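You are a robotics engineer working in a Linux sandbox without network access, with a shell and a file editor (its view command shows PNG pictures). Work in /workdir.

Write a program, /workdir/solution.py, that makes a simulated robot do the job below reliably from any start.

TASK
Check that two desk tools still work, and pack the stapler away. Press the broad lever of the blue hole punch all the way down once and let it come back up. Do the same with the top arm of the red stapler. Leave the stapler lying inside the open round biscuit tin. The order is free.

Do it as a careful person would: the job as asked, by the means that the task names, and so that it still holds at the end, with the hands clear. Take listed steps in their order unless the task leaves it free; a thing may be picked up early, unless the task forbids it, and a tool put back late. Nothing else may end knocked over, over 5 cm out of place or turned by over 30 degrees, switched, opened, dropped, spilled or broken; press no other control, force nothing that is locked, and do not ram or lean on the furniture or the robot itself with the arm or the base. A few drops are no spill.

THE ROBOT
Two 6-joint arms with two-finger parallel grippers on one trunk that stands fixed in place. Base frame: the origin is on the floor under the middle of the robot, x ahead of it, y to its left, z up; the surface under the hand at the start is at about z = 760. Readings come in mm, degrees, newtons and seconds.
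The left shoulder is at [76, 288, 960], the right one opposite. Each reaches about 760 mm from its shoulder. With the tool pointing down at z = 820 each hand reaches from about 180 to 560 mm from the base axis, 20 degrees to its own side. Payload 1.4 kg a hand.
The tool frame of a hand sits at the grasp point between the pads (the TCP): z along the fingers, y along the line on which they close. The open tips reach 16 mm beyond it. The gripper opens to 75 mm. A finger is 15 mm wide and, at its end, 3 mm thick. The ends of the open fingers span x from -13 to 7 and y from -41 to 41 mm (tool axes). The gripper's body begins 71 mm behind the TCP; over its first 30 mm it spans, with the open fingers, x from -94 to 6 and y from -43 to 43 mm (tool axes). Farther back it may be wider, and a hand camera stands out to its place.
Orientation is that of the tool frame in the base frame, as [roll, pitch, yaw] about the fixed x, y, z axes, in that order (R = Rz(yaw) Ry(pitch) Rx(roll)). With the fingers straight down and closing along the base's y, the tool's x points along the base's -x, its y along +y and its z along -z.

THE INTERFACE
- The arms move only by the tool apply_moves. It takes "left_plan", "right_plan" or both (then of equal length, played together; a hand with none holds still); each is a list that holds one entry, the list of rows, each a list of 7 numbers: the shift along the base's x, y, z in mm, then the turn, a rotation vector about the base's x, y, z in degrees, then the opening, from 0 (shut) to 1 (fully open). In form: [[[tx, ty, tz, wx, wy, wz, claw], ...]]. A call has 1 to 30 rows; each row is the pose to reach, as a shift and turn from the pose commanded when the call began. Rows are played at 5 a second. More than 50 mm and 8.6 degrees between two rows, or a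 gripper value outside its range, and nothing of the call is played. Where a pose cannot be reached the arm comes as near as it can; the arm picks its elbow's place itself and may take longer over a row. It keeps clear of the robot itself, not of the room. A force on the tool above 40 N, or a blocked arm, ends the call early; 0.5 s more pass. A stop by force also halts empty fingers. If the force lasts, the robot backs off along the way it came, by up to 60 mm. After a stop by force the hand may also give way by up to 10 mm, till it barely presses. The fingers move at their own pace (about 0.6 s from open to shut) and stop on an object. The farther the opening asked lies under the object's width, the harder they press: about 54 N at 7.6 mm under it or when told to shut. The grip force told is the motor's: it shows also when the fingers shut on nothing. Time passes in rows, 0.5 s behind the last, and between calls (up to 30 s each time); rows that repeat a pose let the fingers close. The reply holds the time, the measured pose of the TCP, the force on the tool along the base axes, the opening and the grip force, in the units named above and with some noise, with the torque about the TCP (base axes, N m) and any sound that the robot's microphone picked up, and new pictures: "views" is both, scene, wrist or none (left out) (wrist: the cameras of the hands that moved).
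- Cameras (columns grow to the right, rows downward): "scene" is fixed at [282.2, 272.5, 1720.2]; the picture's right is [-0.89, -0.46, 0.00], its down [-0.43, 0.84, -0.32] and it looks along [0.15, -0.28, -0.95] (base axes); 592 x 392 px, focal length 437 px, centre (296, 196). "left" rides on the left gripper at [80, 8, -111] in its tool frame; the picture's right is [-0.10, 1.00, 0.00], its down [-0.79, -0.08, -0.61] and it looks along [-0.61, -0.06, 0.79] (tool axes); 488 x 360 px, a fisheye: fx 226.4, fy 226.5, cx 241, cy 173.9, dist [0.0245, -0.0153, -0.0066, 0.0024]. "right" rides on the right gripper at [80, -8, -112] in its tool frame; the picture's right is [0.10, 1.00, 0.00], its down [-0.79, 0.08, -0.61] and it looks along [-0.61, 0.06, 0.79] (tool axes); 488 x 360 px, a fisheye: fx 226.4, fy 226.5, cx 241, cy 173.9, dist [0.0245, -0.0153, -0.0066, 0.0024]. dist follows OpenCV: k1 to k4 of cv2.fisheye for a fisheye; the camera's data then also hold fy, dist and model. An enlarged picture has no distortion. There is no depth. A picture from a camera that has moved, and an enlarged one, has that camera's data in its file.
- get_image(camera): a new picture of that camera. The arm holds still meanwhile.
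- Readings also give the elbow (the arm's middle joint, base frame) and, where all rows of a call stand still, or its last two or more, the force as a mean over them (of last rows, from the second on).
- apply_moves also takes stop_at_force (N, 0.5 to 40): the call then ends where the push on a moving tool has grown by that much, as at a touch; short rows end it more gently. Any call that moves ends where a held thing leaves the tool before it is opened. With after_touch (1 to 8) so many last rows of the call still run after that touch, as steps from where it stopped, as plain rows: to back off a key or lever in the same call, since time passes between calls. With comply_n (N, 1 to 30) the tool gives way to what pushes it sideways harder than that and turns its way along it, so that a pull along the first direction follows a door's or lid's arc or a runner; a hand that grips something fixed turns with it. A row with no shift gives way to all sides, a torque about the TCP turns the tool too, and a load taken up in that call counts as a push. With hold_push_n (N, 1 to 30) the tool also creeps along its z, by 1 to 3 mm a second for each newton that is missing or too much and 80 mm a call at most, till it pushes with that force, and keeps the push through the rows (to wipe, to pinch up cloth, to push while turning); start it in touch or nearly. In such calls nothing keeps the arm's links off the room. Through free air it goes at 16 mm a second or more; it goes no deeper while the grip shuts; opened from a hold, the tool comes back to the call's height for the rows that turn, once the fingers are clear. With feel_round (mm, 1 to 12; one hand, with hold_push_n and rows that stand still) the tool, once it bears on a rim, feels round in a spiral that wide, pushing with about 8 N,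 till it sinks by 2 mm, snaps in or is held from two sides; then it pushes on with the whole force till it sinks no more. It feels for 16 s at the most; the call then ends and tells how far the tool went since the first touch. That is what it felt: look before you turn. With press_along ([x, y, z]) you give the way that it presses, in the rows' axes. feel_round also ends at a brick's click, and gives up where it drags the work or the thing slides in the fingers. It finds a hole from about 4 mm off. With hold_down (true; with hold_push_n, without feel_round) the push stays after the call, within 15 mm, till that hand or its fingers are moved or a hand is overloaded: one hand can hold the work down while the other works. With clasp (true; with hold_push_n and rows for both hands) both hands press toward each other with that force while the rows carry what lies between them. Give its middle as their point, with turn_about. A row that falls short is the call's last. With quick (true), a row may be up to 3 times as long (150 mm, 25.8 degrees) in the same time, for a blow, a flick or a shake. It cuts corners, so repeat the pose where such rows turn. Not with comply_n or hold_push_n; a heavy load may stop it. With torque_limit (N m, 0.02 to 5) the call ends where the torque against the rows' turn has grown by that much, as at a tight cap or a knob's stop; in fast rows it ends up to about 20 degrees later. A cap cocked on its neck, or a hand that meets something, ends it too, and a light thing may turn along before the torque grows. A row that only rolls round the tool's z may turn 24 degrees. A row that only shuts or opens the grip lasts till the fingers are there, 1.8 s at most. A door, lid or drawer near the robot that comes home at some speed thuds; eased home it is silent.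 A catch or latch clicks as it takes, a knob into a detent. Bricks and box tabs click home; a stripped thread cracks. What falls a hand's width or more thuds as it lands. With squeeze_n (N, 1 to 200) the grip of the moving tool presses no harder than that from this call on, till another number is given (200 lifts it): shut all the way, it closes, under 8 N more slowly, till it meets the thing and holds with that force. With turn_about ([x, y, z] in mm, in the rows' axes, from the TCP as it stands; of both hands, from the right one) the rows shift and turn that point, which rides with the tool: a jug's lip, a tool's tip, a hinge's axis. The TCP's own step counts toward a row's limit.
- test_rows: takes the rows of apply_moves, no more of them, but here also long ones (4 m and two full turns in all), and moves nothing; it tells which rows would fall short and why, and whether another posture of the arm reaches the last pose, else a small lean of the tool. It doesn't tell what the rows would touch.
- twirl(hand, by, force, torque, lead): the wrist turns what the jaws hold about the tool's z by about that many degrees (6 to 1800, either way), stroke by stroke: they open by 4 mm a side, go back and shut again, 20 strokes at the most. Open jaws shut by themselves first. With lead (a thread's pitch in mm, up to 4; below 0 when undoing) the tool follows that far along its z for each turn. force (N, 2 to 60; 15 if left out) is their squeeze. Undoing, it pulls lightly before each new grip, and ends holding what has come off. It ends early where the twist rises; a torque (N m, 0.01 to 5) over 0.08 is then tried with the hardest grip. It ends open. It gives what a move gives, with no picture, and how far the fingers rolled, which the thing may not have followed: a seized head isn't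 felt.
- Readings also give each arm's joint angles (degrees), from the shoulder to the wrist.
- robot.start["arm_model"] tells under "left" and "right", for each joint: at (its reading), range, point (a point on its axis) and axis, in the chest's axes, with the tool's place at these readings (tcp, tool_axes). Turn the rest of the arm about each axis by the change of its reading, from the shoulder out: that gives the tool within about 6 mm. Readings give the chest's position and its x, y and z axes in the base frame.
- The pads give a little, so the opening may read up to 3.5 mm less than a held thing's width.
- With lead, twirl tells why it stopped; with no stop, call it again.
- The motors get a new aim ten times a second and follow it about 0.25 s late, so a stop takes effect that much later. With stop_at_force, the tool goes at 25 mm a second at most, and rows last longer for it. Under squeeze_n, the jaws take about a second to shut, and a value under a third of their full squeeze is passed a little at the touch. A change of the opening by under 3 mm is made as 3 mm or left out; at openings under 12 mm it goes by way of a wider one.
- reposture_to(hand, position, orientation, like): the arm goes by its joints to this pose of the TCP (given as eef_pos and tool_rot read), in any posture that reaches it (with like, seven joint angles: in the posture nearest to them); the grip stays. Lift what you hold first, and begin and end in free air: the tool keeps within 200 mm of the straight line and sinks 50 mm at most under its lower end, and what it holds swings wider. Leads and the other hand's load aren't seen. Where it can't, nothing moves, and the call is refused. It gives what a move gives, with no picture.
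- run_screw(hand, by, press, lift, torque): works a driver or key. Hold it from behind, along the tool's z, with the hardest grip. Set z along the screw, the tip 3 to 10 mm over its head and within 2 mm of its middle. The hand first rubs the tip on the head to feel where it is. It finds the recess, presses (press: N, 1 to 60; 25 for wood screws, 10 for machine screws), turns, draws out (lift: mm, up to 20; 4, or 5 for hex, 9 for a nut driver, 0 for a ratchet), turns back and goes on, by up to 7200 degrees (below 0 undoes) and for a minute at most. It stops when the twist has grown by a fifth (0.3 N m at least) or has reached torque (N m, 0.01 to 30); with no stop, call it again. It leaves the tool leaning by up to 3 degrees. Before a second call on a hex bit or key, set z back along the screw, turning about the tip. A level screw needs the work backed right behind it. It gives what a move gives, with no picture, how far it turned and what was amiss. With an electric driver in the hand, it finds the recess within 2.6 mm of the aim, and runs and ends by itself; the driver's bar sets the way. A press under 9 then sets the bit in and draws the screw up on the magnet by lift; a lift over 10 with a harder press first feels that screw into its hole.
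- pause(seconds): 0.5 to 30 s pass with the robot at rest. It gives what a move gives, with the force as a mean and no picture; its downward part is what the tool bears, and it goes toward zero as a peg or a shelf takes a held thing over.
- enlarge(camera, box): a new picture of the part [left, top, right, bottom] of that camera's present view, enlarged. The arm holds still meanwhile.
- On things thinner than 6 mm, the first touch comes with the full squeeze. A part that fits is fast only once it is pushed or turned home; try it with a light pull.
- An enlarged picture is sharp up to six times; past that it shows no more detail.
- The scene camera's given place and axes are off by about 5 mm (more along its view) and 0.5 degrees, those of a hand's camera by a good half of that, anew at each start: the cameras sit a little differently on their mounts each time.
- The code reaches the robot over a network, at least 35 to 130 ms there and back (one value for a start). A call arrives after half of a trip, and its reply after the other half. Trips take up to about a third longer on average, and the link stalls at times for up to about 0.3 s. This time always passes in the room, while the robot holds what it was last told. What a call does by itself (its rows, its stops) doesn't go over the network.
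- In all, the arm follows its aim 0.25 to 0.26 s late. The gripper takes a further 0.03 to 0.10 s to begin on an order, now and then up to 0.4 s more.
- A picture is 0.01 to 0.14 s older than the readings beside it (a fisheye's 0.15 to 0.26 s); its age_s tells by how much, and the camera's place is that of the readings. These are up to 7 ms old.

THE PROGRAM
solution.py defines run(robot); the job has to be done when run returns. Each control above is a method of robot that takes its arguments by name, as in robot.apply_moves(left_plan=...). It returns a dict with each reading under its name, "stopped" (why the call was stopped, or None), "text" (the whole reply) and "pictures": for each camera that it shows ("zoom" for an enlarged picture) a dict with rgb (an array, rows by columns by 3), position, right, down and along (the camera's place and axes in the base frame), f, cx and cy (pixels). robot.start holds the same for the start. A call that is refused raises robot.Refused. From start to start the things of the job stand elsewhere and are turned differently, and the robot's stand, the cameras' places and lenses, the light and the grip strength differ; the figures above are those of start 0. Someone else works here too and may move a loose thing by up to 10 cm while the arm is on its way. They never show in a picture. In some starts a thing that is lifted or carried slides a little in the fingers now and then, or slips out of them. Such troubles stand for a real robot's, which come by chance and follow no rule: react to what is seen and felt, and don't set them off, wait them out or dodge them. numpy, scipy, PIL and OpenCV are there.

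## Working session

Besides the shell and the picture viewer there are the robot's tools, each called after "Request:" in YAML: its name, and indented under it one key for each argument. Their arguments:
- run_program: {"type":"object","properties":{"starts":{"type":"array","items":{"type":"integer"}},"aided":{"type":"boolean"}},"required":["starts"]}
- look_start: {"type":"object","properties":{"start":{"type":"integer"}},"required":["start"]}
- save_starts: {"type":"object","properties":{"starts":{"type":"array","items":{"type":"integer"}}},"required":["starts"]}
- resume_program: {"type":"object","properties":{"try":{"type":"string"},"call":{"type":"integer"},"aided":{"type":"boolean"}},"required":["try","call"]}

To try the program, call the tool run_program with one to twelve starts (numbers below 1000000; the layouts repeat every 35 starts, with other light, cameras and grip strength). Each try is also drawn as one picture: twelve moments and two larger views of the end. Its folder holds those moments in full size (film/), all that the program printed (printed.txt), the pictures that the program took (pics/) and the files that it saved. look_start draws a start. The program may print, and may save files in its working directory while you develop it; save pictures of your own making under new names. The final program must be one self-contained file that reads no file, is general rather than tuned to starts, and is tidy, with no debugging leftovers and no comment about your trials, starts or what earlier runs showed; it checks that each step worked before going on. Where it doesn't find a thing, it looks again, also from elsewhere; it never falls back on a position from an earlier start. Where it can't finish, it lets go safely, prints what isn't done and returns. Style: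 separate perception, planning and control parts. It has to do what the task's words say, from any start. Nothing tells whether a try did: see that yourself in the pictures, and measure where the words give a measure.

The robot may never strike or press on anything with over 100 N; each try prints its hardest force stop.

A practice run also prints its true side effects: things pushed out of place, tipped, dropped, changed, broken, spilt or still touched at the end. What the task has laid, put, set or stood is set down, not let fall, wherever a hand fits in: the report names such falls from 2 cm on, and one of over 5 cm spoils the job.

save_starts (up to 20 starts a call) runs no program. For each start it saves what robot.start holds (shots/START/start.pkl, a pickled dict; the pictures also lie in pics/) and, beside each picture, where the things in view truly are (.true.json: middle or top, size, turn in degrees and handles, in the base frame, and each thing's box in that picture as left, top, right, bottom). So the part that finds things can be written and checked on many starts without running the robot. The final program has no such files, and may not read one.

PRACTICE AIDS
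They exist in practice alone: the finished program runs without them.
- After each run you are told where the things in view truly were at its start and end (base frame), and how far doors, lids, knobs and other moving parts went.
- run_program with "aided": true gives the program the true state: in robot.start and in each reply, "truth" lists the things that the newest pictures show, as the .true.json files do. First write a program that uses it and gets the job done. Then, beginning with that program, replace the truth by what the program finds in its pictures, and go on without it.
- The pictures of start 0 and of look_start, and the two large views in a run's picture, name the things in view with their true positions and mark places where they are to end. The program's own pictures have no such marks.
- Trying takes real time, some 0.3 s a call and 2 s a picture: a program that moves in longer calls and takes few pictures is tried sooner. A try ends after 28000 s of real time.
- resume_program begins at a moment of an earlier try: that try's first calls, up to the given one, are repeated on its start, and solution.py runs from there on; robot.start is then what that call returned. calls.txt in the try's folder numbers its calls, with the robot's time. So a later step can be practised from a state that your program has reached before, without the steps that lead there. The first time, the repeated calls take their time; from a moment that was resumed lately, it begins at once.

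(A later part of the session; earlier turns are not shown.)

View /workdir/dev/m48.png

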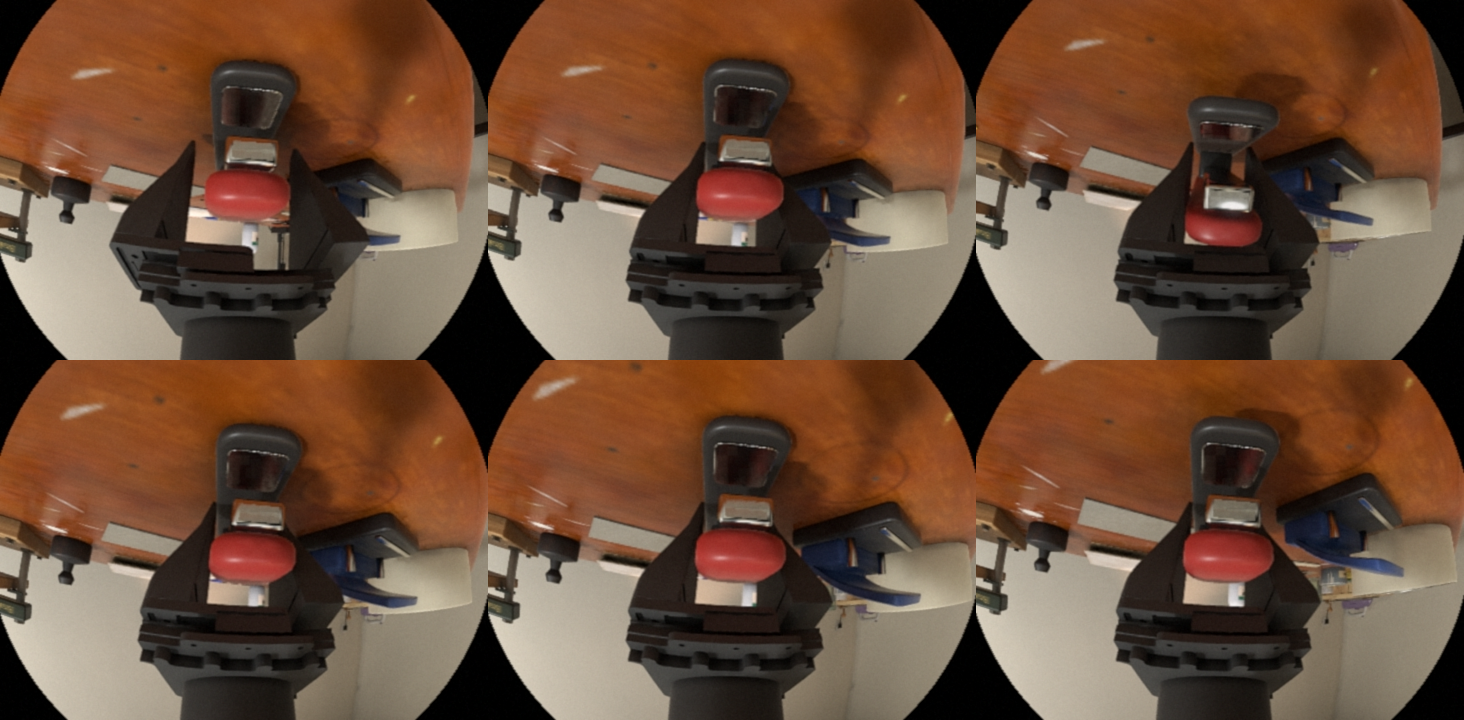

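```bash
cd /workdir; grep -B4 "TROUBLE\|SETBACK" runs/048_start10025/notes.txt | grep -v "lower\|miss\|released" | cut -c1-200; echo; grep -B3 "TROUBLE\|SETBACK" runs/048_start10049/notes.txt | grep -v "lower\|miss\|released" | cut -c1-200; cat src/d1_arm.py
```

```text
 28 sight stapler [0. 0. 0. 0. 0. 0.] 4.00
 28 sight stapler [0. 0. 0. 0. 0. 0.] 4.00
 28 TROUBLE in carry the stapler does not sit well in the fingers 35.60 [[538.00 -199.00 796.00] 32.00 16 [760.00 832.00]]
--
 44 SETBACK the stapler does not sit well in the fingers
--
 71 held [ 2.1  1.8 -8.7] 36.00 [[551.00 -197.00 776.00] 31.00 0 [760.00 792.00]]
 74 sight stapler [0. 0. 0. 0. 0. 0.] 4.00
 74 sight stapler [0. 0. 0. 0. 0. 0.] 4.00
 74 TROUBLE in carry the stapler does not sit well in the fingers 35.60 [[552.00 -196.00 795.00] 31.00 16 [759.00 831.00]]
--
 88 SETBACK the stapler does not sit well in the fingers
--
109 sight stapler [-1.3 -1.6  1.8  0.1  0.5 -0.8] 1.32
111 closed 36.90 [-1.2  0.5 -0.5] [-0.3  0.1 -0.3]
113 sight stapler [-1.5 -0.  -1.6  0.   0.1 -0. ] 4.00
113 sight stapler [-1.5 -0.  -1.6  0.   0.1 -0. ] 4.00
113 SETBACK the stapler does not sit well in the fingers
--
148 sight stapler [0. 0. 0. 0. 0. 0.] 4.00
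148 sight stapler [0. 0. 0. 0. 0. 0.] 4.00
148 TROUBLE in carry the stapler does not sit well in the fingers 35.60 [[561.00 -190.00 795.00] 30.00 15 [760.00 830.00]]
--
163 SETBACK the stapler does not sit well in the fingers
--
192 sight stapler [0. 0. 0. 0. 0. 0.] 4.00
192 sight stapler [0. 0. 0. 0. 0. 0.] 4.00
192 TROUBLE in carry the stapler does not sit well in the fingers 35.60 [[567.00 -188.00 796.00] 30.00 16 [760.00 831.00]]
--
202 SETBACK the stapler does not sit well in the fingers

 16 sight stapler [ 3.8 10.3 19.1  2.9 -0.8  4.3] 1.90
 17 SETBACK the right hand has come down on something
--
 88 sight stapler [0. 0. 0. 0. 0. 0.] 4.00
 88 sight stapler [0. 0. 0. 0. 0. 0.] 4.00
 88 TROUBLE in carry the stapler does not sit well in the fingers 35.60 [[381.00 -156.00 795.00] -70.00 16 [760.00 831.00]]
--
 98 SETBACK the stapler does not sit well in the fingers
# =============================================================================
# Control
# =============================================================================

ROWS_PER_SECOND = 5
ROWS_PER_CALL = 22
TRAVEL_Z = TABLE_Z + 170.0
STAPLER_WEIGHT = 3.0
GREATEST_LEAD = 3.5
FAST, STEADY, GENTLE = 210.0, 110.0, 50.0  # mm/s


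def paced(way, speed):
    """One pose for each row along closely spaced poses, starting and ending softly."""
    turns = turn_between(way[:-1], way[1:])
    shifts = np.diff(place_of(way), axis=0)
    lengths = np.maximum(np.linalg.norm(shifts, axis=1) * ROWS_PER_SECOND / speed,
                         np.linalg.norm(turns, axis=1) / min(8.0, speed / 15.0)) + 1e-6
    marks = np.concatenate([[0.0], np.cumsum(lengths)])
    paces = np.array([0.4, *[1.0] * int(marks[-1]), 0.5, 0.15])
    stations = np.interp(np.cumsum(paces) / paces.sum() * marks[-1], marks, np.arange(len(way)))
    index = np.minimum(stations.astype(int), len(way) - 2)
    share = (stations - index)[:, None]
    return turned(shifted(way[index], share * shifts[index]), share * turns[index])


class Arm:
    """Moves one arm with soft joints, and keeps its last command and readings."""

    def __init__(self, robot, hand):
        self.robot, self.hand = robot, hand
        self.chain = Chain(robot.start["arm_model"][hand], np.array(robot.start["chest position"]))
        self.reply = robot.start
        self.target = self.aim = self.pose  # where the hand is wanted, and the command for that
        self.aim_known = True  # a halt leaves the command somewhere near the hand
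        self.aimed_opening = min(self.opening, FULL_OPENING)
        self.lift = 0.0  # the upward force that the hand exerts
        self.lead = np.zeros(6)  # by how much the command leads each joint against friction
        self.offset, self.twist = np.zeros(3), np.zeros(3)  # of the readings against the layout

    @property
    def pose(self):
        rotation = euler("xyz", *self.reply[f"{self.hand}_tool_rot"])
        return make_pose(self.reply[f"{self.hand}_eef_pos"], rotation)

    @property
    def pivot(self):
        return make_pose(place_of(self.pose))

    @property
    def opening(self):
        return self.reply[f"{self.hand}_opening"]

    @property
    def grips(self):
        return self.aimed_opening == 0.0 and self.opening > 20.0

    @property
    def upward_force(self):
        return self.reply[f"{self.hand}_force"][2]

    @property
    def heard_thud(self):
        return "thud" in self.reply["text"]

    def wait(self, seconds):
        self.reply = self.robot.pause(seconds=seconds)

    def view(self):
        self.wait(0.5)
        view = View(self.robot.get_image(camera=self.hand)["pictures"][self.hand])
        view.hide(finger_parts(self.opening), self.pose)
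        return view

    def align(self, sighting):
        """Take over what the hand's camera has shown about the errors of the readings."""
        self.offset = sighting.change[:3]
        self.twist = euler("Z", -self.chain.bearing(place_of(self.pose))) @ sighting.change[3:]

    def corrected(self, pose):
        """What the arm reads when its hand is truly at a pose in the layout."""
        twist = euler("Z", self.chain.bearing(place_of(pose))) @ self.twist
        return turned(shifted(pose, self.offset), twist)

    def play(self, aims, **options):
        """Command one row for each pose, in a single call."""
        rows = np.column_stack([place_of(aims) - place_of(self.aim), turn_between(self.aim, aims),
                                np.full(len(aims), self.aimed_opening / FULL_OPENING)])
        try:
            self.reply = self.robot.apply_moves(**{f"{self.hand}_plan": [rows.tolist()]}, **options)
        except self.robot.Refused as refusal:
            raise Trouble(f"a move of the {self.hand} arm was refused: {refusal}") from refusal
        stopped = self.reply["stopped"]
        last_row = re.search(r"out of reach.*?row (\d+)", self.reply["text"])
        self.aim = self.pose if stopped else aims[int(last_row[1]) - 1 if last_row else -1]
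        if stopped or distance(self.aim, aims[-1]) > 1.0:
            self.target, self.lift, self.lead, self.aim_known = self.pose, 0.0, np.zeros(6), False
            raise Trouble(stopped or f"the {self.hand} arm cannot go on along its way")

    def regain_aim(self):
        """After a halt, take the command to lie where the hand now hangs free."""
        if not self.aim_known:
            self.target, self.aim, self.aim_known = self.pose, self.pose, True

    def set_opening(self, opening, rows=4, **options):
        self.aimed_opening = opening
        self.play(np.array([self.aim] * rows), **options)

    def follow(self, way, speed, lift=None):
        """Go along closely spaced poses, while the hand's upward force changes to `lift`."""
        way = self.chain.within_reach(way)
        lifts = np.linspace(self.lift, self.lift if lift is None else lift, len(way))
        angles = self.chain.angles(way)
        aims = self.chain.pose(angles + self.lead + lifts[:, None] * self.chain.give(angles))
        aims = paced(np.concatenate([[self.aim], aims]), speed)
        for first in range(0, len(aims), ROWS_PER_CALL):
            self.play(aims[first:first + ROWS_PER_CALL])
        self.target, self.lift = way[-1], lifts[-1]

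    def line_to(self, pose, speed=STEADY, lift=None):
        self.follow(between(self.target, pose), speed, lift)

    def travel_to(self, pose, speed=FAST):
        """Go up, over everything on the table, and down to a pose."""
        def rise_from(end):
            return self.chain.within_reach(between(end, at_level(end, max(TRAVEL_Z, end[2, 3]))))

        up, down = rise_from(self.target), rise_from(pose)
        self.lead = np.zeros(6)
        self.follow(np.concatenate([up, self.chain.joint_way(up[-1], down[-1]), down[::-1]]), speed)
        self.regain_aim()

    def settle_at(self, pose, speed=STEADY):
        """Go straight to a pose and make up for the joints' friction."""
        for _ in range(3):
            self.line_to(pose, speed)
            miss = place_of(pose) - place_of(self.pose)
            note("  miss", miss, self.lead)
            if (np.abs(miss) < [2.0, 2.0, 3.5]).all():
                return
            if miss[2] < -5.0 and self.upward_force > 70.0 / -miss[2]:
                raise Trouble(f"the {self.hand} hand has come down on something")
            lag = self.chain.angles(self.target) - self.chain.angles(self.pose)
            self.lead += 0.8 * lag
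            self.lead /= max(1.0, np.abs(self.lead).max() / GREATEST_LEAD)
        if np.linalg.norm(miss) > 18.0:
            raise Trouble(f"something is in the {self.hand} hand's way")

    def set_down(self):
        """Lower the stapler until something bears it, then release it and rise."""
        stalls = 0
        while stalls < 2:
            level = self.pose[2, 3]
            if not self.grips:
                raise Trouble("the stapler has slipped out of the fingers")
            if level < TABLE_Z + self.offset[2]:
                raise Trouble("nothing bears the stapler")
            self.line_to(at_level(self.target, level - 8.0), GENTLE, STAPLER_WEIGHT - 4.0 * stalls)
            stalls = stalls + 1 if self.pose[2, 3] > level - 3.0 else 0
            note("  lower", level, self.pose[2, 3], self.upward_force, TRUTH(None))
        self.line_to(at_level(self.target, level), GENTLE, lift=0.0)
        width = self.opening
        self.set_opening(min(width + 9.0, FULL_OPENING), rows=3)
        self.set_opening(min(width + 24.0, FULL_OPENING), rows=2)
        note("released", TRUTH(None))
        self.line_to(raised(self.target, 70.0), 70.0)

    def withdraw(self):
        """Set down what the hand holds, and rise until it hangs free."""
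        if self.grips:
            with suppress(Trouble):
                self.set_down()
        if self.grips:
            with suppress(Trouble):
                self.set_opening(FULL_OPENING)
        for _ in range(6):
            if self.pose[2, 3] < TRAVEL_Z - 40.0:
                with suppress(Trouble):
                    self.line_to(raised(self.target, 50.0))
        self.regain_aim()

    def park(self):
        """Fold the arm to its own side, out of the scene camera's view of the work."""
        rest = self.chain.pose([np.sign(self.chain.base[1]) * 40.0, 0.0, 92.0, 70.0, 0.0, 0.0])
        if distance(self.target, rest) > 30.0:
            self.travel_to(rest)
```

Request:
run_program:
  starts: [10080,10081,10082,10083,10084,10085,10086,10087,10088,10089,10090,10091]

```text
start 10080: the program ran to its end; ended at 203 s after 161 calls; force stops 0; side effects: none; picture: runs/049_start10080/film.png
truly, at the start (base frame, mm): hole punch lever middle [530.0, 0.0, 818.0], turned to -0.0 degrees (shut 0.0, open 16.0); stapler arm middle [505.0, -152.0, 801.0], turned to -0.0 degrees (shut 0.0, open 9.0); stapler middle [506.0, -151.0, 776.0], turned -153.0 degrees; biscuit tin middle [499.0, 232.0, 802.0], turned 10.0 degrees; lid middle [520.0, 480.0, 777.0], turned -90.0 degrees; hole punch middle [540.0, 0.0, 779.0], turned -90.0 degrees; glue pot middle [755.0, 385.0, 783.0], turned -90.0 degrees; bone folder middle [754.0, 202.0, 763.0], turned -78.0 degrees; grey board middle [745.0, -155.0, 761.0], turned -4.0 degrees; ruler middle [730.0, -560.0, 761.0], turned -88.0 degrees
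truly, at the end (base frame, mm): hole punch lever middle [530.0, 0.0, 818.0], turned to -0.0 degrees (shut 0.0, open 16.0); stapler arm middle [503.0, 233.0, 805.0], turned to -0.0 degrees (shut 0.0, open 9.0); stapler middle [501.0, 233.0, 780.0], turned -11.0 degrees; biscuit tin middle [499.0, 232.0, 802.0], turned 10.0 degrees; lid middle [520.0, 480.0, 777.0], turned -90.0 degrees
truly, parts that move: hole punch lever turns from 0 (shut) to 16 (open) degrees: -0 at the start, -0 to 16 on the way, -0 at the end; stapler arm turns from 0 (shut) to 9 (open) degrees: -0 at the start, -0 to 9 on the way, -0 at the end
Done.

start 10081: the program ran to its end; ended at 150 s after 121 calls; force stops 0; side effects: none; picture: runs/049_start10081/film.png
truly, at the start (base frame, mm): hole punch lever middle [430.0, -50.0, 818.0], turned to -0.0 degrees (shut 0.0, open 16.0); stapler arm middle [375.0, -278.0, 801.0], turned to -0.0 degrees (shut 0.0, open 9.0); stapler middle [376.0, -279.0, 776.0], turned 121.0 degrees; biscuit tin middle [396.0, 162.0, 802.0], turned 49.0 degrees; lid middle [420.0, 430.0, 777.0], turned -90.0 degrees; hole punch middle [440.0, -50.0, 779.0], turned -90.0 degrees; glue pot middle [655.0, 335.0, 783.0], turned -90.0 degrees
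truly, at the end (base frame, mm): hole punch lever middle [430.0, -50.0, 818.0], turned to -0.0 degrees (shut 0.0, open 16.0); stapler arm middle [394.0, 166.0, 805.0], turned to -0.0 degrees (shut 0.0, open 9.0); stapler middle [395.0, 167.0, 780.0], turned -131.0 degrees; biscuit tin middle [396.0, 162.0, 802.0], turned 49.0 degrees; lid middle [420.0, 430.0, 777.0], turned -90.0 degrees; ruler middle [630.0, -610.0, 761.0], turned -88.0 degrees; sponge middle [665.0, 480.0, 775.0]; cotton rag middle [646.0, 624.0, 770.0], its own corners [[684.0, 668.0, 761.0], [737.0, 604.0, 761.0], [581.0, 543.0, 761.0], [607.0, 651.0, 765.0]], 64% lying open; glue pot middle [655.0, 335.0, 783.0], turned -90.0 degrees
truly, parts that move: hole punch lever turns from 0 (shut) to 16 (open) degrees: -0 at the start, -0 to 16 on the way, -0 at the end; stapler arm turns from 0 (shut) to 9 (open) degrees: -0 at the start, -0 to 9 on the way, -0 at the end
Done.

start 10082: the program ran to its end; ended at 206 s after 159 calls; force stops 0; side effects: none; picture: runs/049_start10082/film.png
truly, at the start (base frame, mm): hole punch lever middle [430.0, 0.0, 818.0], turned to -0.0 degrees (shut 0.0, open 16.0); stapler arm middle [444.0, -128.0, 801.0], turned to -0.0 degrees (shut 0.0, open 9.0); stapler middle [443.0, -128.0, 776.0], turned -8.0 degrees; biscuit tin middle [405.0, 223.0, 802.0], turned -63.0 degrees; grey board middle [645.0, -155.0, 761.0], turned -4.0 degrees; hole punch middle [440.0, 0.0, 779.0], turned -90.0 degrees; ruler middle [630.0, -560.0, 761.0], turned -88.0 degrees; iron weight middle [778.0, -288.0, 799.0], turned -90.0 degrees; eraser middle [630.0, 10.0, 766.0], turned -65.0 degrees
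truly, at the end (base frame, mm): hole punch lever middle [430.0, 0.0, 818.0], turned to -0.0 degrees (shut 0.0, open 16.0); stapler arm middle [408.0, 225.0, 805.0], turned to -0.0 degrees (shut 0.0, open 9.0); stapler middle [409.0, 225.0, 780.0], turned 170.0 degrees; biscuit tin middle [405.0, 223.0, 802.0], turned -63.0 degrees; lid middle [420.0, 480.0, 777.0], turned -90.0 degrees; ruler middle [630.0, -560.0, 761.0], turned -88.0 degrees; sponge middle [665.0, 530.0, 775.0]; glue pot middle [655.0, 385.0, 783.0], turned -90.0 degrees; cotton rag middle [646.0, 674.0, 770.0], its own corners [[684.0, 718.0, 761.0], [737.0, 655.0, 761.0], [581.0, 593.0, 761.0], [607.0, 701.0, 765.0]], 64% lying open
truly, parts that move: hole punch lever turns from 0 (shut) to 16 (open) degrees: -0 at the start, -0 to 16 on the way, -0 at the end; stapler arm turns from 0 (shut) to 9 (open) degrees: -0 at the start, -0 to 9 on the way, -0 at the end
Done.

start 10083: the program ran to its end; ended at 149 s after 120 calls; force stops 0; side effects: none; picture: runs/049_start10083/film.png
truly, at the start (base frame, mm): hole punch lever middle [480.0, -50.0, 818.0], turned to -0.0 degrees (shut 0.0, open 16.0); stapler arm middle [408.0, -239.0, 801.0], turned to -0.0 degrees (shut 0.0, open 9.0); stapler middle [407.0, -238.0, 776.0], turned -63.0 degrees; biscuit tin middle [448.0, 159.0, 802.0], turned -124.0 degrees; lid middle [470.0, 430.0, 777.0], turned -90.0 degrees; hole punch middle [490.0, -50.0, 779.0], turned -90.0 degrees; glue pot middle [705.0, 335.0, 783.0], turned -90.0 degrees; grey board middle [695.0, -205.0, 761.0], turned -4.0 degrees; bone folder middle [704.0, 152.0, 763.0], turned -78.0 degrees; sponge middle [715.0, 480.0, 775.0]; eraser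 middle [680.0, -40.0, 766.0], turned -65.0 degrees; ruler middle [680.0, -610.0, 761.0], turned -88.0 degrees; foil sheet middle [824.0, 315.0, 761.0], its own corners [[776.0, 390.0, 761.0], [773.0, 241.0, 760.0], [873.0, 239.0, 760.0], [875.0, 389.0, 761.0]], 100% lying open; iron weight middle [828.0, -338.0, 799.0], turned -90.0 degrees
truly, at the end (base frame, mm): hole punch lever middle [480.0, -50.0, 818.0], turned to -0.0 degrees (shut 0.0, open 16.0); stapler arm middle [451.0, 163.0, 805.0], turned to -0.0 degrees (shut 0.0, open 9.0); stapler middle [450.0, 162.0, 780.0], turned 49.0 degrees; biscuit tin middle [448.0, 159.0, 802.0], turned -124.0 degrees; lid middle [470.0, 430.0, 777.0], turned -90.0 degrees
truly, parts that move: hole punch lever turns from 0 (shut) to 16 (open) degrees: -0 at the start, -0 to 16 on the way, -0 at the end; stapler arm turns from 0 (shut) to 9 (open) degrees: -0 at the start, -0 to 9 on the way, -0 at the end
Done.

start 10084: the program ran to its end; ended at 253 s after 206 calls; force stops 0; side effects: none; picture: runs/049_start10084/film.png
truly, at the start (base frame, mm): hole punch lever middle [430.0, 0.0, 818.0], turned to -0.0 degrees (shut 0.0, open 16.0); stapler arm middle [384.0, -142.0, 801.0], turned to -0.0 degrees (shut 0.0, open 9.0); stapler middle [385.0, -141.0, 776.0], turned -150.0 degrees; biscuit tin middle [475.0, 198.0, 802.0], turned 175.0 degrees; lid middle [420.0, 480.0, 777.0], turned -90.0 degrees; glue pot middle [655.0, 385.0, 783.0], turned -90.0 degrees; bone folder middle [654.0, 202.0, 763.0], turned -78.0 degrees; grey board middle [645.0, -155.0, 761.0], turned -4.0 degrees; hole punch middle [440.0, 0.0, 779.0], turned -90.0 degrees; ruler middle [630.0,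 -560.0, 761.0], turned -88.0 degrees; sponge middle [665.0, 530.0, 775.0]; eraser middle [630.0, 10.0, 766.0], turned -65.0 degrees; iron weight middle [778.0, -288.0, 799.0], turned -90.0 degrees; foil sheet middle [774.0, 365.0, 761.0], its own corners [[726.0, 440.0, 761.0], [723.0, 291.0, 760.0], [823.0, 289.0, 760.0], [825.0, 439.0, 761.0]], 100% lying open; pencil middle [685.0, 25.0, 764.0], turned -96.0 degrees
truly, at the end (base frame, mm): hole punch lever middle [430.0, 0.0, 818.0], turned to -0.0 degrees (shut 0.0, open 16.0); stapler arm middle [479.0, 202.0, 805.0], turned to -0.0 degrees (shut 0.0, open 9.0); stapler middle [478.0, 203.0, 780.0], turned -10.0 degrees; biscuit tin middle [475.0, 198.0, 802.0], turned 175.0 degrees; lid middle [420.0, 480.0, 777.0], turned -90.0 degrees; ruler middle [630.0, -560.0, 761.0], turned -88.0 degrees; sponge middle [665.0, 530.0, 775.0]; glue pot middle [655.0, 385.0, 783.0], turned -90.0 degrees; cotton rag middle [646.0, 674.0, 770.0], its own corners [[684.0, 718.0, 761.0], [737.0, 655.0, 761.0], [581.0, 593.0, 761.0], [607.0, 701.0, 765.0]], 64% lying open
truly, parts that move: hole punch lever turns from 0 (shut) to 16 (open) degrees: -0 at the start, -0 to 16 on the way, -0 at the end; stapler arm turns from 0 (shut) to 9 (open) degrees: -0 at the start, -0 to 9 on the way, -0 at the end; front board turns from 90 (shut) to 0 (open) degrees: 0 at the start, 0 to 0 on the way, 0 at the end
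Setback: the stapler has slid down in the fingers.
Done.

start 10085: the program ran to its end; ended at 166 s after 128 calls; force stops 0; side effects: none; picture: runs/049_start10085/film.png
truly, at the start (base frame, mm): hole punch lever middle [480.0, -50.0, 818.0], turned to -0.0 degrees (shut 0.0, open 16.0); stapler arm middle [528.0, -253.0, 801.0], turned to -0.0 degrees (shut 0.0, open 9.0); stapler middle [527.0, -252.0, 776.0], turned -30.0 degrees; biscuit tin middle [472.0, 172.0, 802.0], turned 81.0 degrees; lid middle [470.0, 430.0, 777.0], turned -90.0 degrees; hole punch middle [490.0, -50.0, 779.0], turned -90.0 degrees; glue pot middle [705.0, 335.0, 783.0], turned -90.0 degrees; grey board middle [695.0, -205.0, 761.0], turned -4.0 degrees; bone folder middle [704.0, 152.0, 763.0], turned -78.0 degrees; sponge middle [715.0, 480.0, 775.0]; eraser middle [680.0, -40.0, 766.0], turned -65.0 degrees; ruler middle [680.0, -610.0, 761.0], turned -88.0 degrees; iron weight middle [828.0, -338.0, 799.0], turned -90.0 degrees; foil sheet middle [824.0, 315.0, 761.0], its own corners [[776.0, 390.0, 761.0], [773.0, 241.0, 760.0], [873.0, 239.0, 760.0], [875.0, 389.0, 761.0]], 100% lying open
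truly, at the end (base frame, mm): hole punch lever middle [480.0, -50.0, 818.0], turned to -0.0 degrees (shut 0.0, open 16.0); stapler arm middle [475.0, 173.0, 805.0], turned to -0.0 degrees (shut 0.0, open 9.0); stapler middle [474.0, 172.0, 780.0], turned 50.0 degrees; biscuit tin middle [472.0, 172.0, 802.0], turned 81.0 degrees; lid middle [470.0, 430.0, 777.0], turned -90.0 degrees
truly, parts that move: hole punch lever turns from 0 (shut) to 16 (open) degrees: -0 at the start, -0 to 16 on the way, -0 at the end; stapler arm turns from 0 (shut) to 9 (open) degrees: -0 at the start, -0 to 9 on the way, -0 at the end
Done.

start 10086: the program ran to its end; ended at 160 s after 123 calls; force stops 0; side effects: none; picture: runs/049_start10086/film.png
truly, at the start (base frame, mm): hole punch lever middle [530.0, -100.0, 818.0], turned to -0.0 degrees (shut 0.0, open 16.0); stapler arm middle [445.0, -271.0, 801.0], turned to -0.0 degrees (shut 0.0, open 9.0); stapler middle [446.0, -270.0, 776.0], turned -112.0 degrees; biscuit tin middle [488.0, 132.0, 802.0], turned -69.0 degrees; lid middle [520.0, 380.0, 777.0], turned -90.0 degrees; hole punch middle [540.0, -100.0, 779.0], turned -90.0 degrees
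truly, at the end (base frame, mm): hole punch lever middle [530.0, -100.0, 818.0], turned to -0.0 degrees (shut 0.0, open 16.0); stapler arm middle [490.0, 132.0, 805.0], turned to -0.0 degrees (shut 0.0, open 9.0); stapler middle [491.0, 133.0, 780.0], turned -130.0 degrees; biscuit tin middle [488.0, 132.0, 802.0], turned -69.0 degrees; lid middle [520.0, 380.0, 777.0], turned -90.0 degrees
truly, parts that move: hole punch lever turns from 0 (shut) to 16 (open) degrees: -0 at the start, -0 to 16 on the way, -0 at the end; stapler arm turns from 0 (shut) to 9 (open) degrees: -0 at the start, -0 to 9 on the way, -0 at the end
Done.

start 10087: the program ran to its end; ended at 212 s after 168 calls; force stops 0; side effects: none; picture: runs/049_start10087/film.png
truly, at the start (base frame, mm): hole punch lever middle [480.0, 0.0, 818.0], turned to -0.0 degrees (shut 0.0, open 16.0); stapler arm middle [546.0, -188.0, 801.0], turned to -0.0 degrees (shut 0.0, open 9.0); stapler middle [545.0, -189.0, 776.0], turned 32.0 degrees; biscuit tin middle [438.0, 200.0, 802.0], turned -9.0 degrees; lid middle [470.0, 480.0, 777.0], turned -90.0 degrees; hole punch middle [490.0, 0.0, 779.0], turned -90.0 degrees; glue pot middle [705.0, 385.0, 783.0], turned -90.0 degrees; bone folder middle [704.0, 202.0, 763.0], turned -78.0 degrees; grey board middle [695.0, -155.0, 761.0], turned -4.0 degrees; ruler middle [680.0, -560.0, 761.0], turned -88.0 degrees; sponge middle [715.0, 530.0, 775.0]; eraser middle [680.0, 10.0, 766.0], turned -65.0 degrees; iron weight middle [828.0, -288.0, 799.0], turned -90.0 degrees; foil sheet middle [824.0, 365.0, 761.0], its own corners [[776.0, 440.0, 761.0], [773.0, 291.0, 760.0], [873.0, 289.0, 760.0], [875.0, 439.0, 761.0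]], 100% lying open; pencil middle [735.0, 25.0, 764.0], turned -96.0 degrees
truly, at the end (base frame, mm): hole punch lever middle [480.0, 0.0, 818.0], turned to -0.0 degrees (shut 0.0, open 16.0); stapler arm middle [441.0, 203.0, 805.0], turned to -0.0 degrees (shut 0.0, open 9.0); stapler middle [442.0, 203.0, 780.0], turned 170.0 degrees; biscuit tin middle [438.0, 200.0, 802.0], turned -9.0 degrees; lid middle [470.0, 480.0, 777.0], turned -90.0 degrees; ruler middle [680.0, -560.0, 761.0], turned -88.0 degrees
truly, parts that move: hole punch lever turns from 0 (shut) to 16 (open) degrees: -0 at the start, -0 to 16 on the way, -0 at the end; stapler arm turns from 0 (shut) to 9 (open) degrees: -0 at the start, -0 to 9 on the way, -0 at the end; fifth signature turns from 0 (shut) to 175 (open) degrees: -0 at the start, -0 to -0 on the way, -0 at the end; third signature turns from 0 (shut) to 175 (open) degrees: -0 at the start, -0 to -0 on the way, -0 at the end; fourth signature turns from 0 (shut) to 175 (open) degrees: -0 at the start, -0 to -0 on the way, -0 at the end
Done.

start 10088: the program ran to its end; ended at 155 s after 122 calls; force stops 0; side effects: none; picture: runs/049_start10088/film.png
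truly, at the start (base frame, mm): hole punch lever middle [480.0, -50.0, 818.0], turned to -0.0 degrees (shut 0.0, open 16.0); stapler arm middle [418.0, -270.0, 801.0], turned to -0.0 degrees (shut 0.0, open 9.0); stapler middle [417.0, -271.0, 776.0], turned 50.0 degrees; biscuit tin middle [454.0, 191.0, 802.0], turned 163.0 degrees; lid middle [470.0, 430.0, 777.0], turned -90.0 degrees; hole punch middle [490.0, -50.0, 779.0], turned -90.0 degrees; glue pot middle [705.0, 335.0, 783.0], turned -90.0 degrees; grey board middle [695.0, -205.0, 761.0], turned -4.0 degrees; bone folder middle [704.0, 152.0, 763.0], turned -78.0 degrees; sponge middle [715.0, 480.0, 775.0]; eraser middle [680.0, -40.0, 766.0], turned -65.0 degrees; ruler middle [680.0, -610.0, 761.0], turned -88.0 degrees; iron weight middle [828.0, -338.0, 799.0], turned -90.0 degrees; foil sheet middle [824.0, 315.0, 761.0], its own corners [[776.0, 390.0, 761.0], [773.0, 241.0, 760.0], [873.0, 239.0, 760.0], [875.0, 389.0, 761.0]], 100% lying open
truly, at the end (base frame, mm): hole punch lever middle [480.0, -50.0, 818.0], turned to -0.0 degrees (shut 0.0, open 16.0); stapler arm middle [455.0, 194.0, 805.0], turned to -0.0 degrees (shut 0.0, open 9.0); stapler middle [454.0, 193.0, 780.0], turned 52.0 degrees; biscuit tin middle [454.0, 191.0, 802.0], turned 163.0 degrees; lid middle [470.0, 430.0, 777.0], turned -90.0 degrees
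truly, parts that move: hole punch lever turns from 0 (shut) to 16 (open) degrees: -0 at the start, -0 to 16 on the way, -0 at the end; stapler arm turns from 0 (shut) to 9 (open) degrees: -0 at the start, -0 to 9 on the way, -0 at the end
Done.

start 10089: the program ran to its end; ended at 200 s after 158 calls; force stops 0; side effects: none; picture: runs/049_start10089/film.png
truly, at the start (base frame, mm): hole punch lever middle [480.0, -50.0, 818.0], turned to -0.0 degrees (shut 0.0, open 16.0); stapler arm middle [398.0, -259.0, 801.0], turned to -0.0 degrees (shut 0.0, open 9.0); stapler middle [397.0, -260.0, 776.0], turned 63.0 degrees; biscuit tin middle [414.0, 217.0, 802.0], turned -91.0 degrees; lid middle [470.0, 430.0, 777.0], turned -90.0 degrees; hole punch middle [490.0, -50.0, 779.0], turned -90.0 degrees
truly, at the end (base frame, mm): hole punch lever middle [480.0, -50.0, 818.0], turned to -0.0 degrees (shut 0.0, open 16.0); stapler arm middle [417.0, 216.0, 805.0], turned to -0.0 degrees (shut 0.0, open 9.0); stapler middle [419.0, 216.0, 780.0], turned 170.0 degrees; biscuit tin middle [414.0, 217.0, 802.0], turned -91.0 degrees; lid middle [470.0, 430.0, 777.0], turned -90.0 degrees
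truly, parts that move: hole punch lever turns from 0 (shut) to 16 (open) degrees: -0 at the start, -0 to 16 on the way, -0 at the end; stapler arm turns from 0 (shut) to 9 (open) degrees: -0 at the start, -0 to 9 on the way, -0 at the end
Done.

start 10090: the program ran to its end; ended at 256 s after 190 calls; force stops 0; side effects: none; picture: runs/049_start10090/film.png
truly, at the start (base frame, mm): hole punch lever middle [480.0, 0.0, 818.0], turned to -0.0 degrees (shut 0.0, open 16.0); stapler arm middle [546.0, -143.0, 801.0], turned to -0.0 degrees (shut 0.0, open 9.0); stapler middle [545.0, -144.0, 776.0], turned 57.0 degrees; biscuit tin middle [474.0, 208.0, 802.0], turned -35.0 degrees; lid middle [470.0, 480.0, 777.0], turned -90.0 degrees; hole punch middle [490.0, 0.0, 779.0], turned -90.0 degrees; glue pot middle [705.0, 385.0, 783.0], turned -90.0 degrees; bone folder middle [704.0, 202.0, 763.0], turned -78.0 degrees; grey board middle [695.0, -155.0, 761.0], turned -4.0 degrees; ruler middle [680.0, -560.0, 761.0], turned -88.0 degrees; sponge middle [715.0, 530.0, 775.0]; eraser middle [680.0, 10.0, 766.0], turned -65.0 degrees; iron weight middle [828.0, -288.0, 799.0], turned -90.0 degrees; foil sheet middle [824.0, 365.0, 761.0], its own corners [[776.0, 440.0, 761.0], [773.0, 291.0, 760.0], [873.0, 289.0, 760.0], [875.0, 439.0, 761.0]], 100% lying open
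truly, at the end (base frame, mm): hole punch lever middle [480.0, 0.0, 818.0], turned to -0.0 degrees (shut 0.0, open 16.0); stapler arm middle [478.0, 211.0, 805.0], turned to -0.0 degrees (shut 0.0, open 9.0); stapler middle [479.0, 211.0, 780.0], turned 171.0 degrees; biscuit tin middle [474.0, 208.0, 802.0], turned -35.0 degrees; lid middle [470.0, 480.0, 777.0], turned -90.0 degrees; ruler middle [680.0, -560.0, 761.0], turned -88.0 degrees
truly, parts that move: hole punch lever turns from 0 (shut) to 16 (open) degrees: -0 at the start, -0 to 16 on the way, -0 at the end; stapler arm turns from 0 (shut) to 9 (open) degrees: -0 at the start, -0 to 9 on the way, -0 at the end; third signature turns from 0 (shut) to 175 (open) degrees: -0 at the start, -0 to -0 on the way, -0 at the end; fifth signature turns from 0 (shut) to 175 (open) degrees: -0 at the start, -0 to -0 on the way, -0 at the end; fourth signature turns from 0 (shut) to 175 (open) degrees: -0 at the start, -0 to -0 on the way, -0 at the end
Setback: stopped in row 6 (right hand): the held thing left the tool; the commanded pose is now the measured one.
Done.

start 10091: the program ran to its end; ended at 192 s after 149 calls; force stops 0; side effects: none; picture: runs/049_start10091/film.png
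truly, at the start (base frame, mm): hole punch lever middle [430.0, -50.0, 818.0], turned to -0.0 degrees (shut 0.0, open 16.0); stapler arm middle [411.0, -281.0, 801.0], turned to -0.0 degrees (shut 0.0, open 9.0); stapler middle [412.0, -282.0, 776.0], turned 113.0 degrees; biscuit tin middle [427.0, 151.0, 802.0], turned -174.0 degrees; lid middle [420.0, 430.0, 777.0], turned -90.0 degrees; hole punch middle [440.0, -50.0, 779.0], turned -90.0 degrees; glue pot middle [655.0, 335.0, 783.0], turned -90.0 degrees
truly, at the end (base frame, mm): hole punch lever middle [430.0, -50.0, 818.0], turned to -0.0 degrees (shut 0.0, open 16.0); stapler arm middle [426.0, 152.0, 805.0], turned to -0.0 degrees (shut 0.0, open 9.0); stapler middle [427.0, 153.0, 780.0], turned -131.0 degrees; biscuit tin middle [427.0, 151.0, 802.0], turned -174.0 degrees; lid middle [420.0, 430.0, 777.0], turned -90.0 degrees; ruler middle [630.0, -610.0, 761.0], turned -88.0 degrees; sponge middle [665.0, 480.0, 775.0]; cotton rag middle [646.0, 624.0, 770.0], its own corners [[684.0, 668.0, 761.0], [737.0, 604.0, 761.0], [581.0, 543.0, 761.0], [607.0, 651.0, 765.0]], 64% lying open; glue pot middle [655.0, 335.0, 783.0], turned -90.0 degrees
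truly, parts that move: hole punch lever turns from 0 (shut) to 16 (open) degrees: -0 at the start, -0 to 16 on the way, -0 at the end; stapler arm turns from 0 (shut) to 9 (open) degrees: -0 at the start, -0 to 9 on the way, -0 at the end
Setback: stopped in row 6 (right hand): the held thing left the tool; the commanded pose is now the measured one.
Done.
```

```bash
cd /workdir; md5sum solution.py dev/final_v6.py runs/049_start10091/solution.py; ls runs | tail -3; for s in 10084 10090 10091; do echo $s; cat runs/049_start$s/printed.txt | cut -c1-200; done
```

```text
a46aef2b4eaac19dad78bd1281378ec0  solution.py
a46aef2b4eaac19dad78bd1281378ec0  dev/final_v6.py
a46aef2b4eaac19dad78bd1281378ec0  runs/049_start10091/solution.py
049_start10089
049_start10090
049_start10091
10084
Setback: the stapler has slid down in the fingers.
Done.
10090
Setback: stopped in row 6 (right hand): the held thing left the tool; the commanded pose is now the measured one.
Done.
10091
Setback: stopped in row 6 (right hand): the held thing left the tool; the commanded pose is now the measured one.
Done.
```

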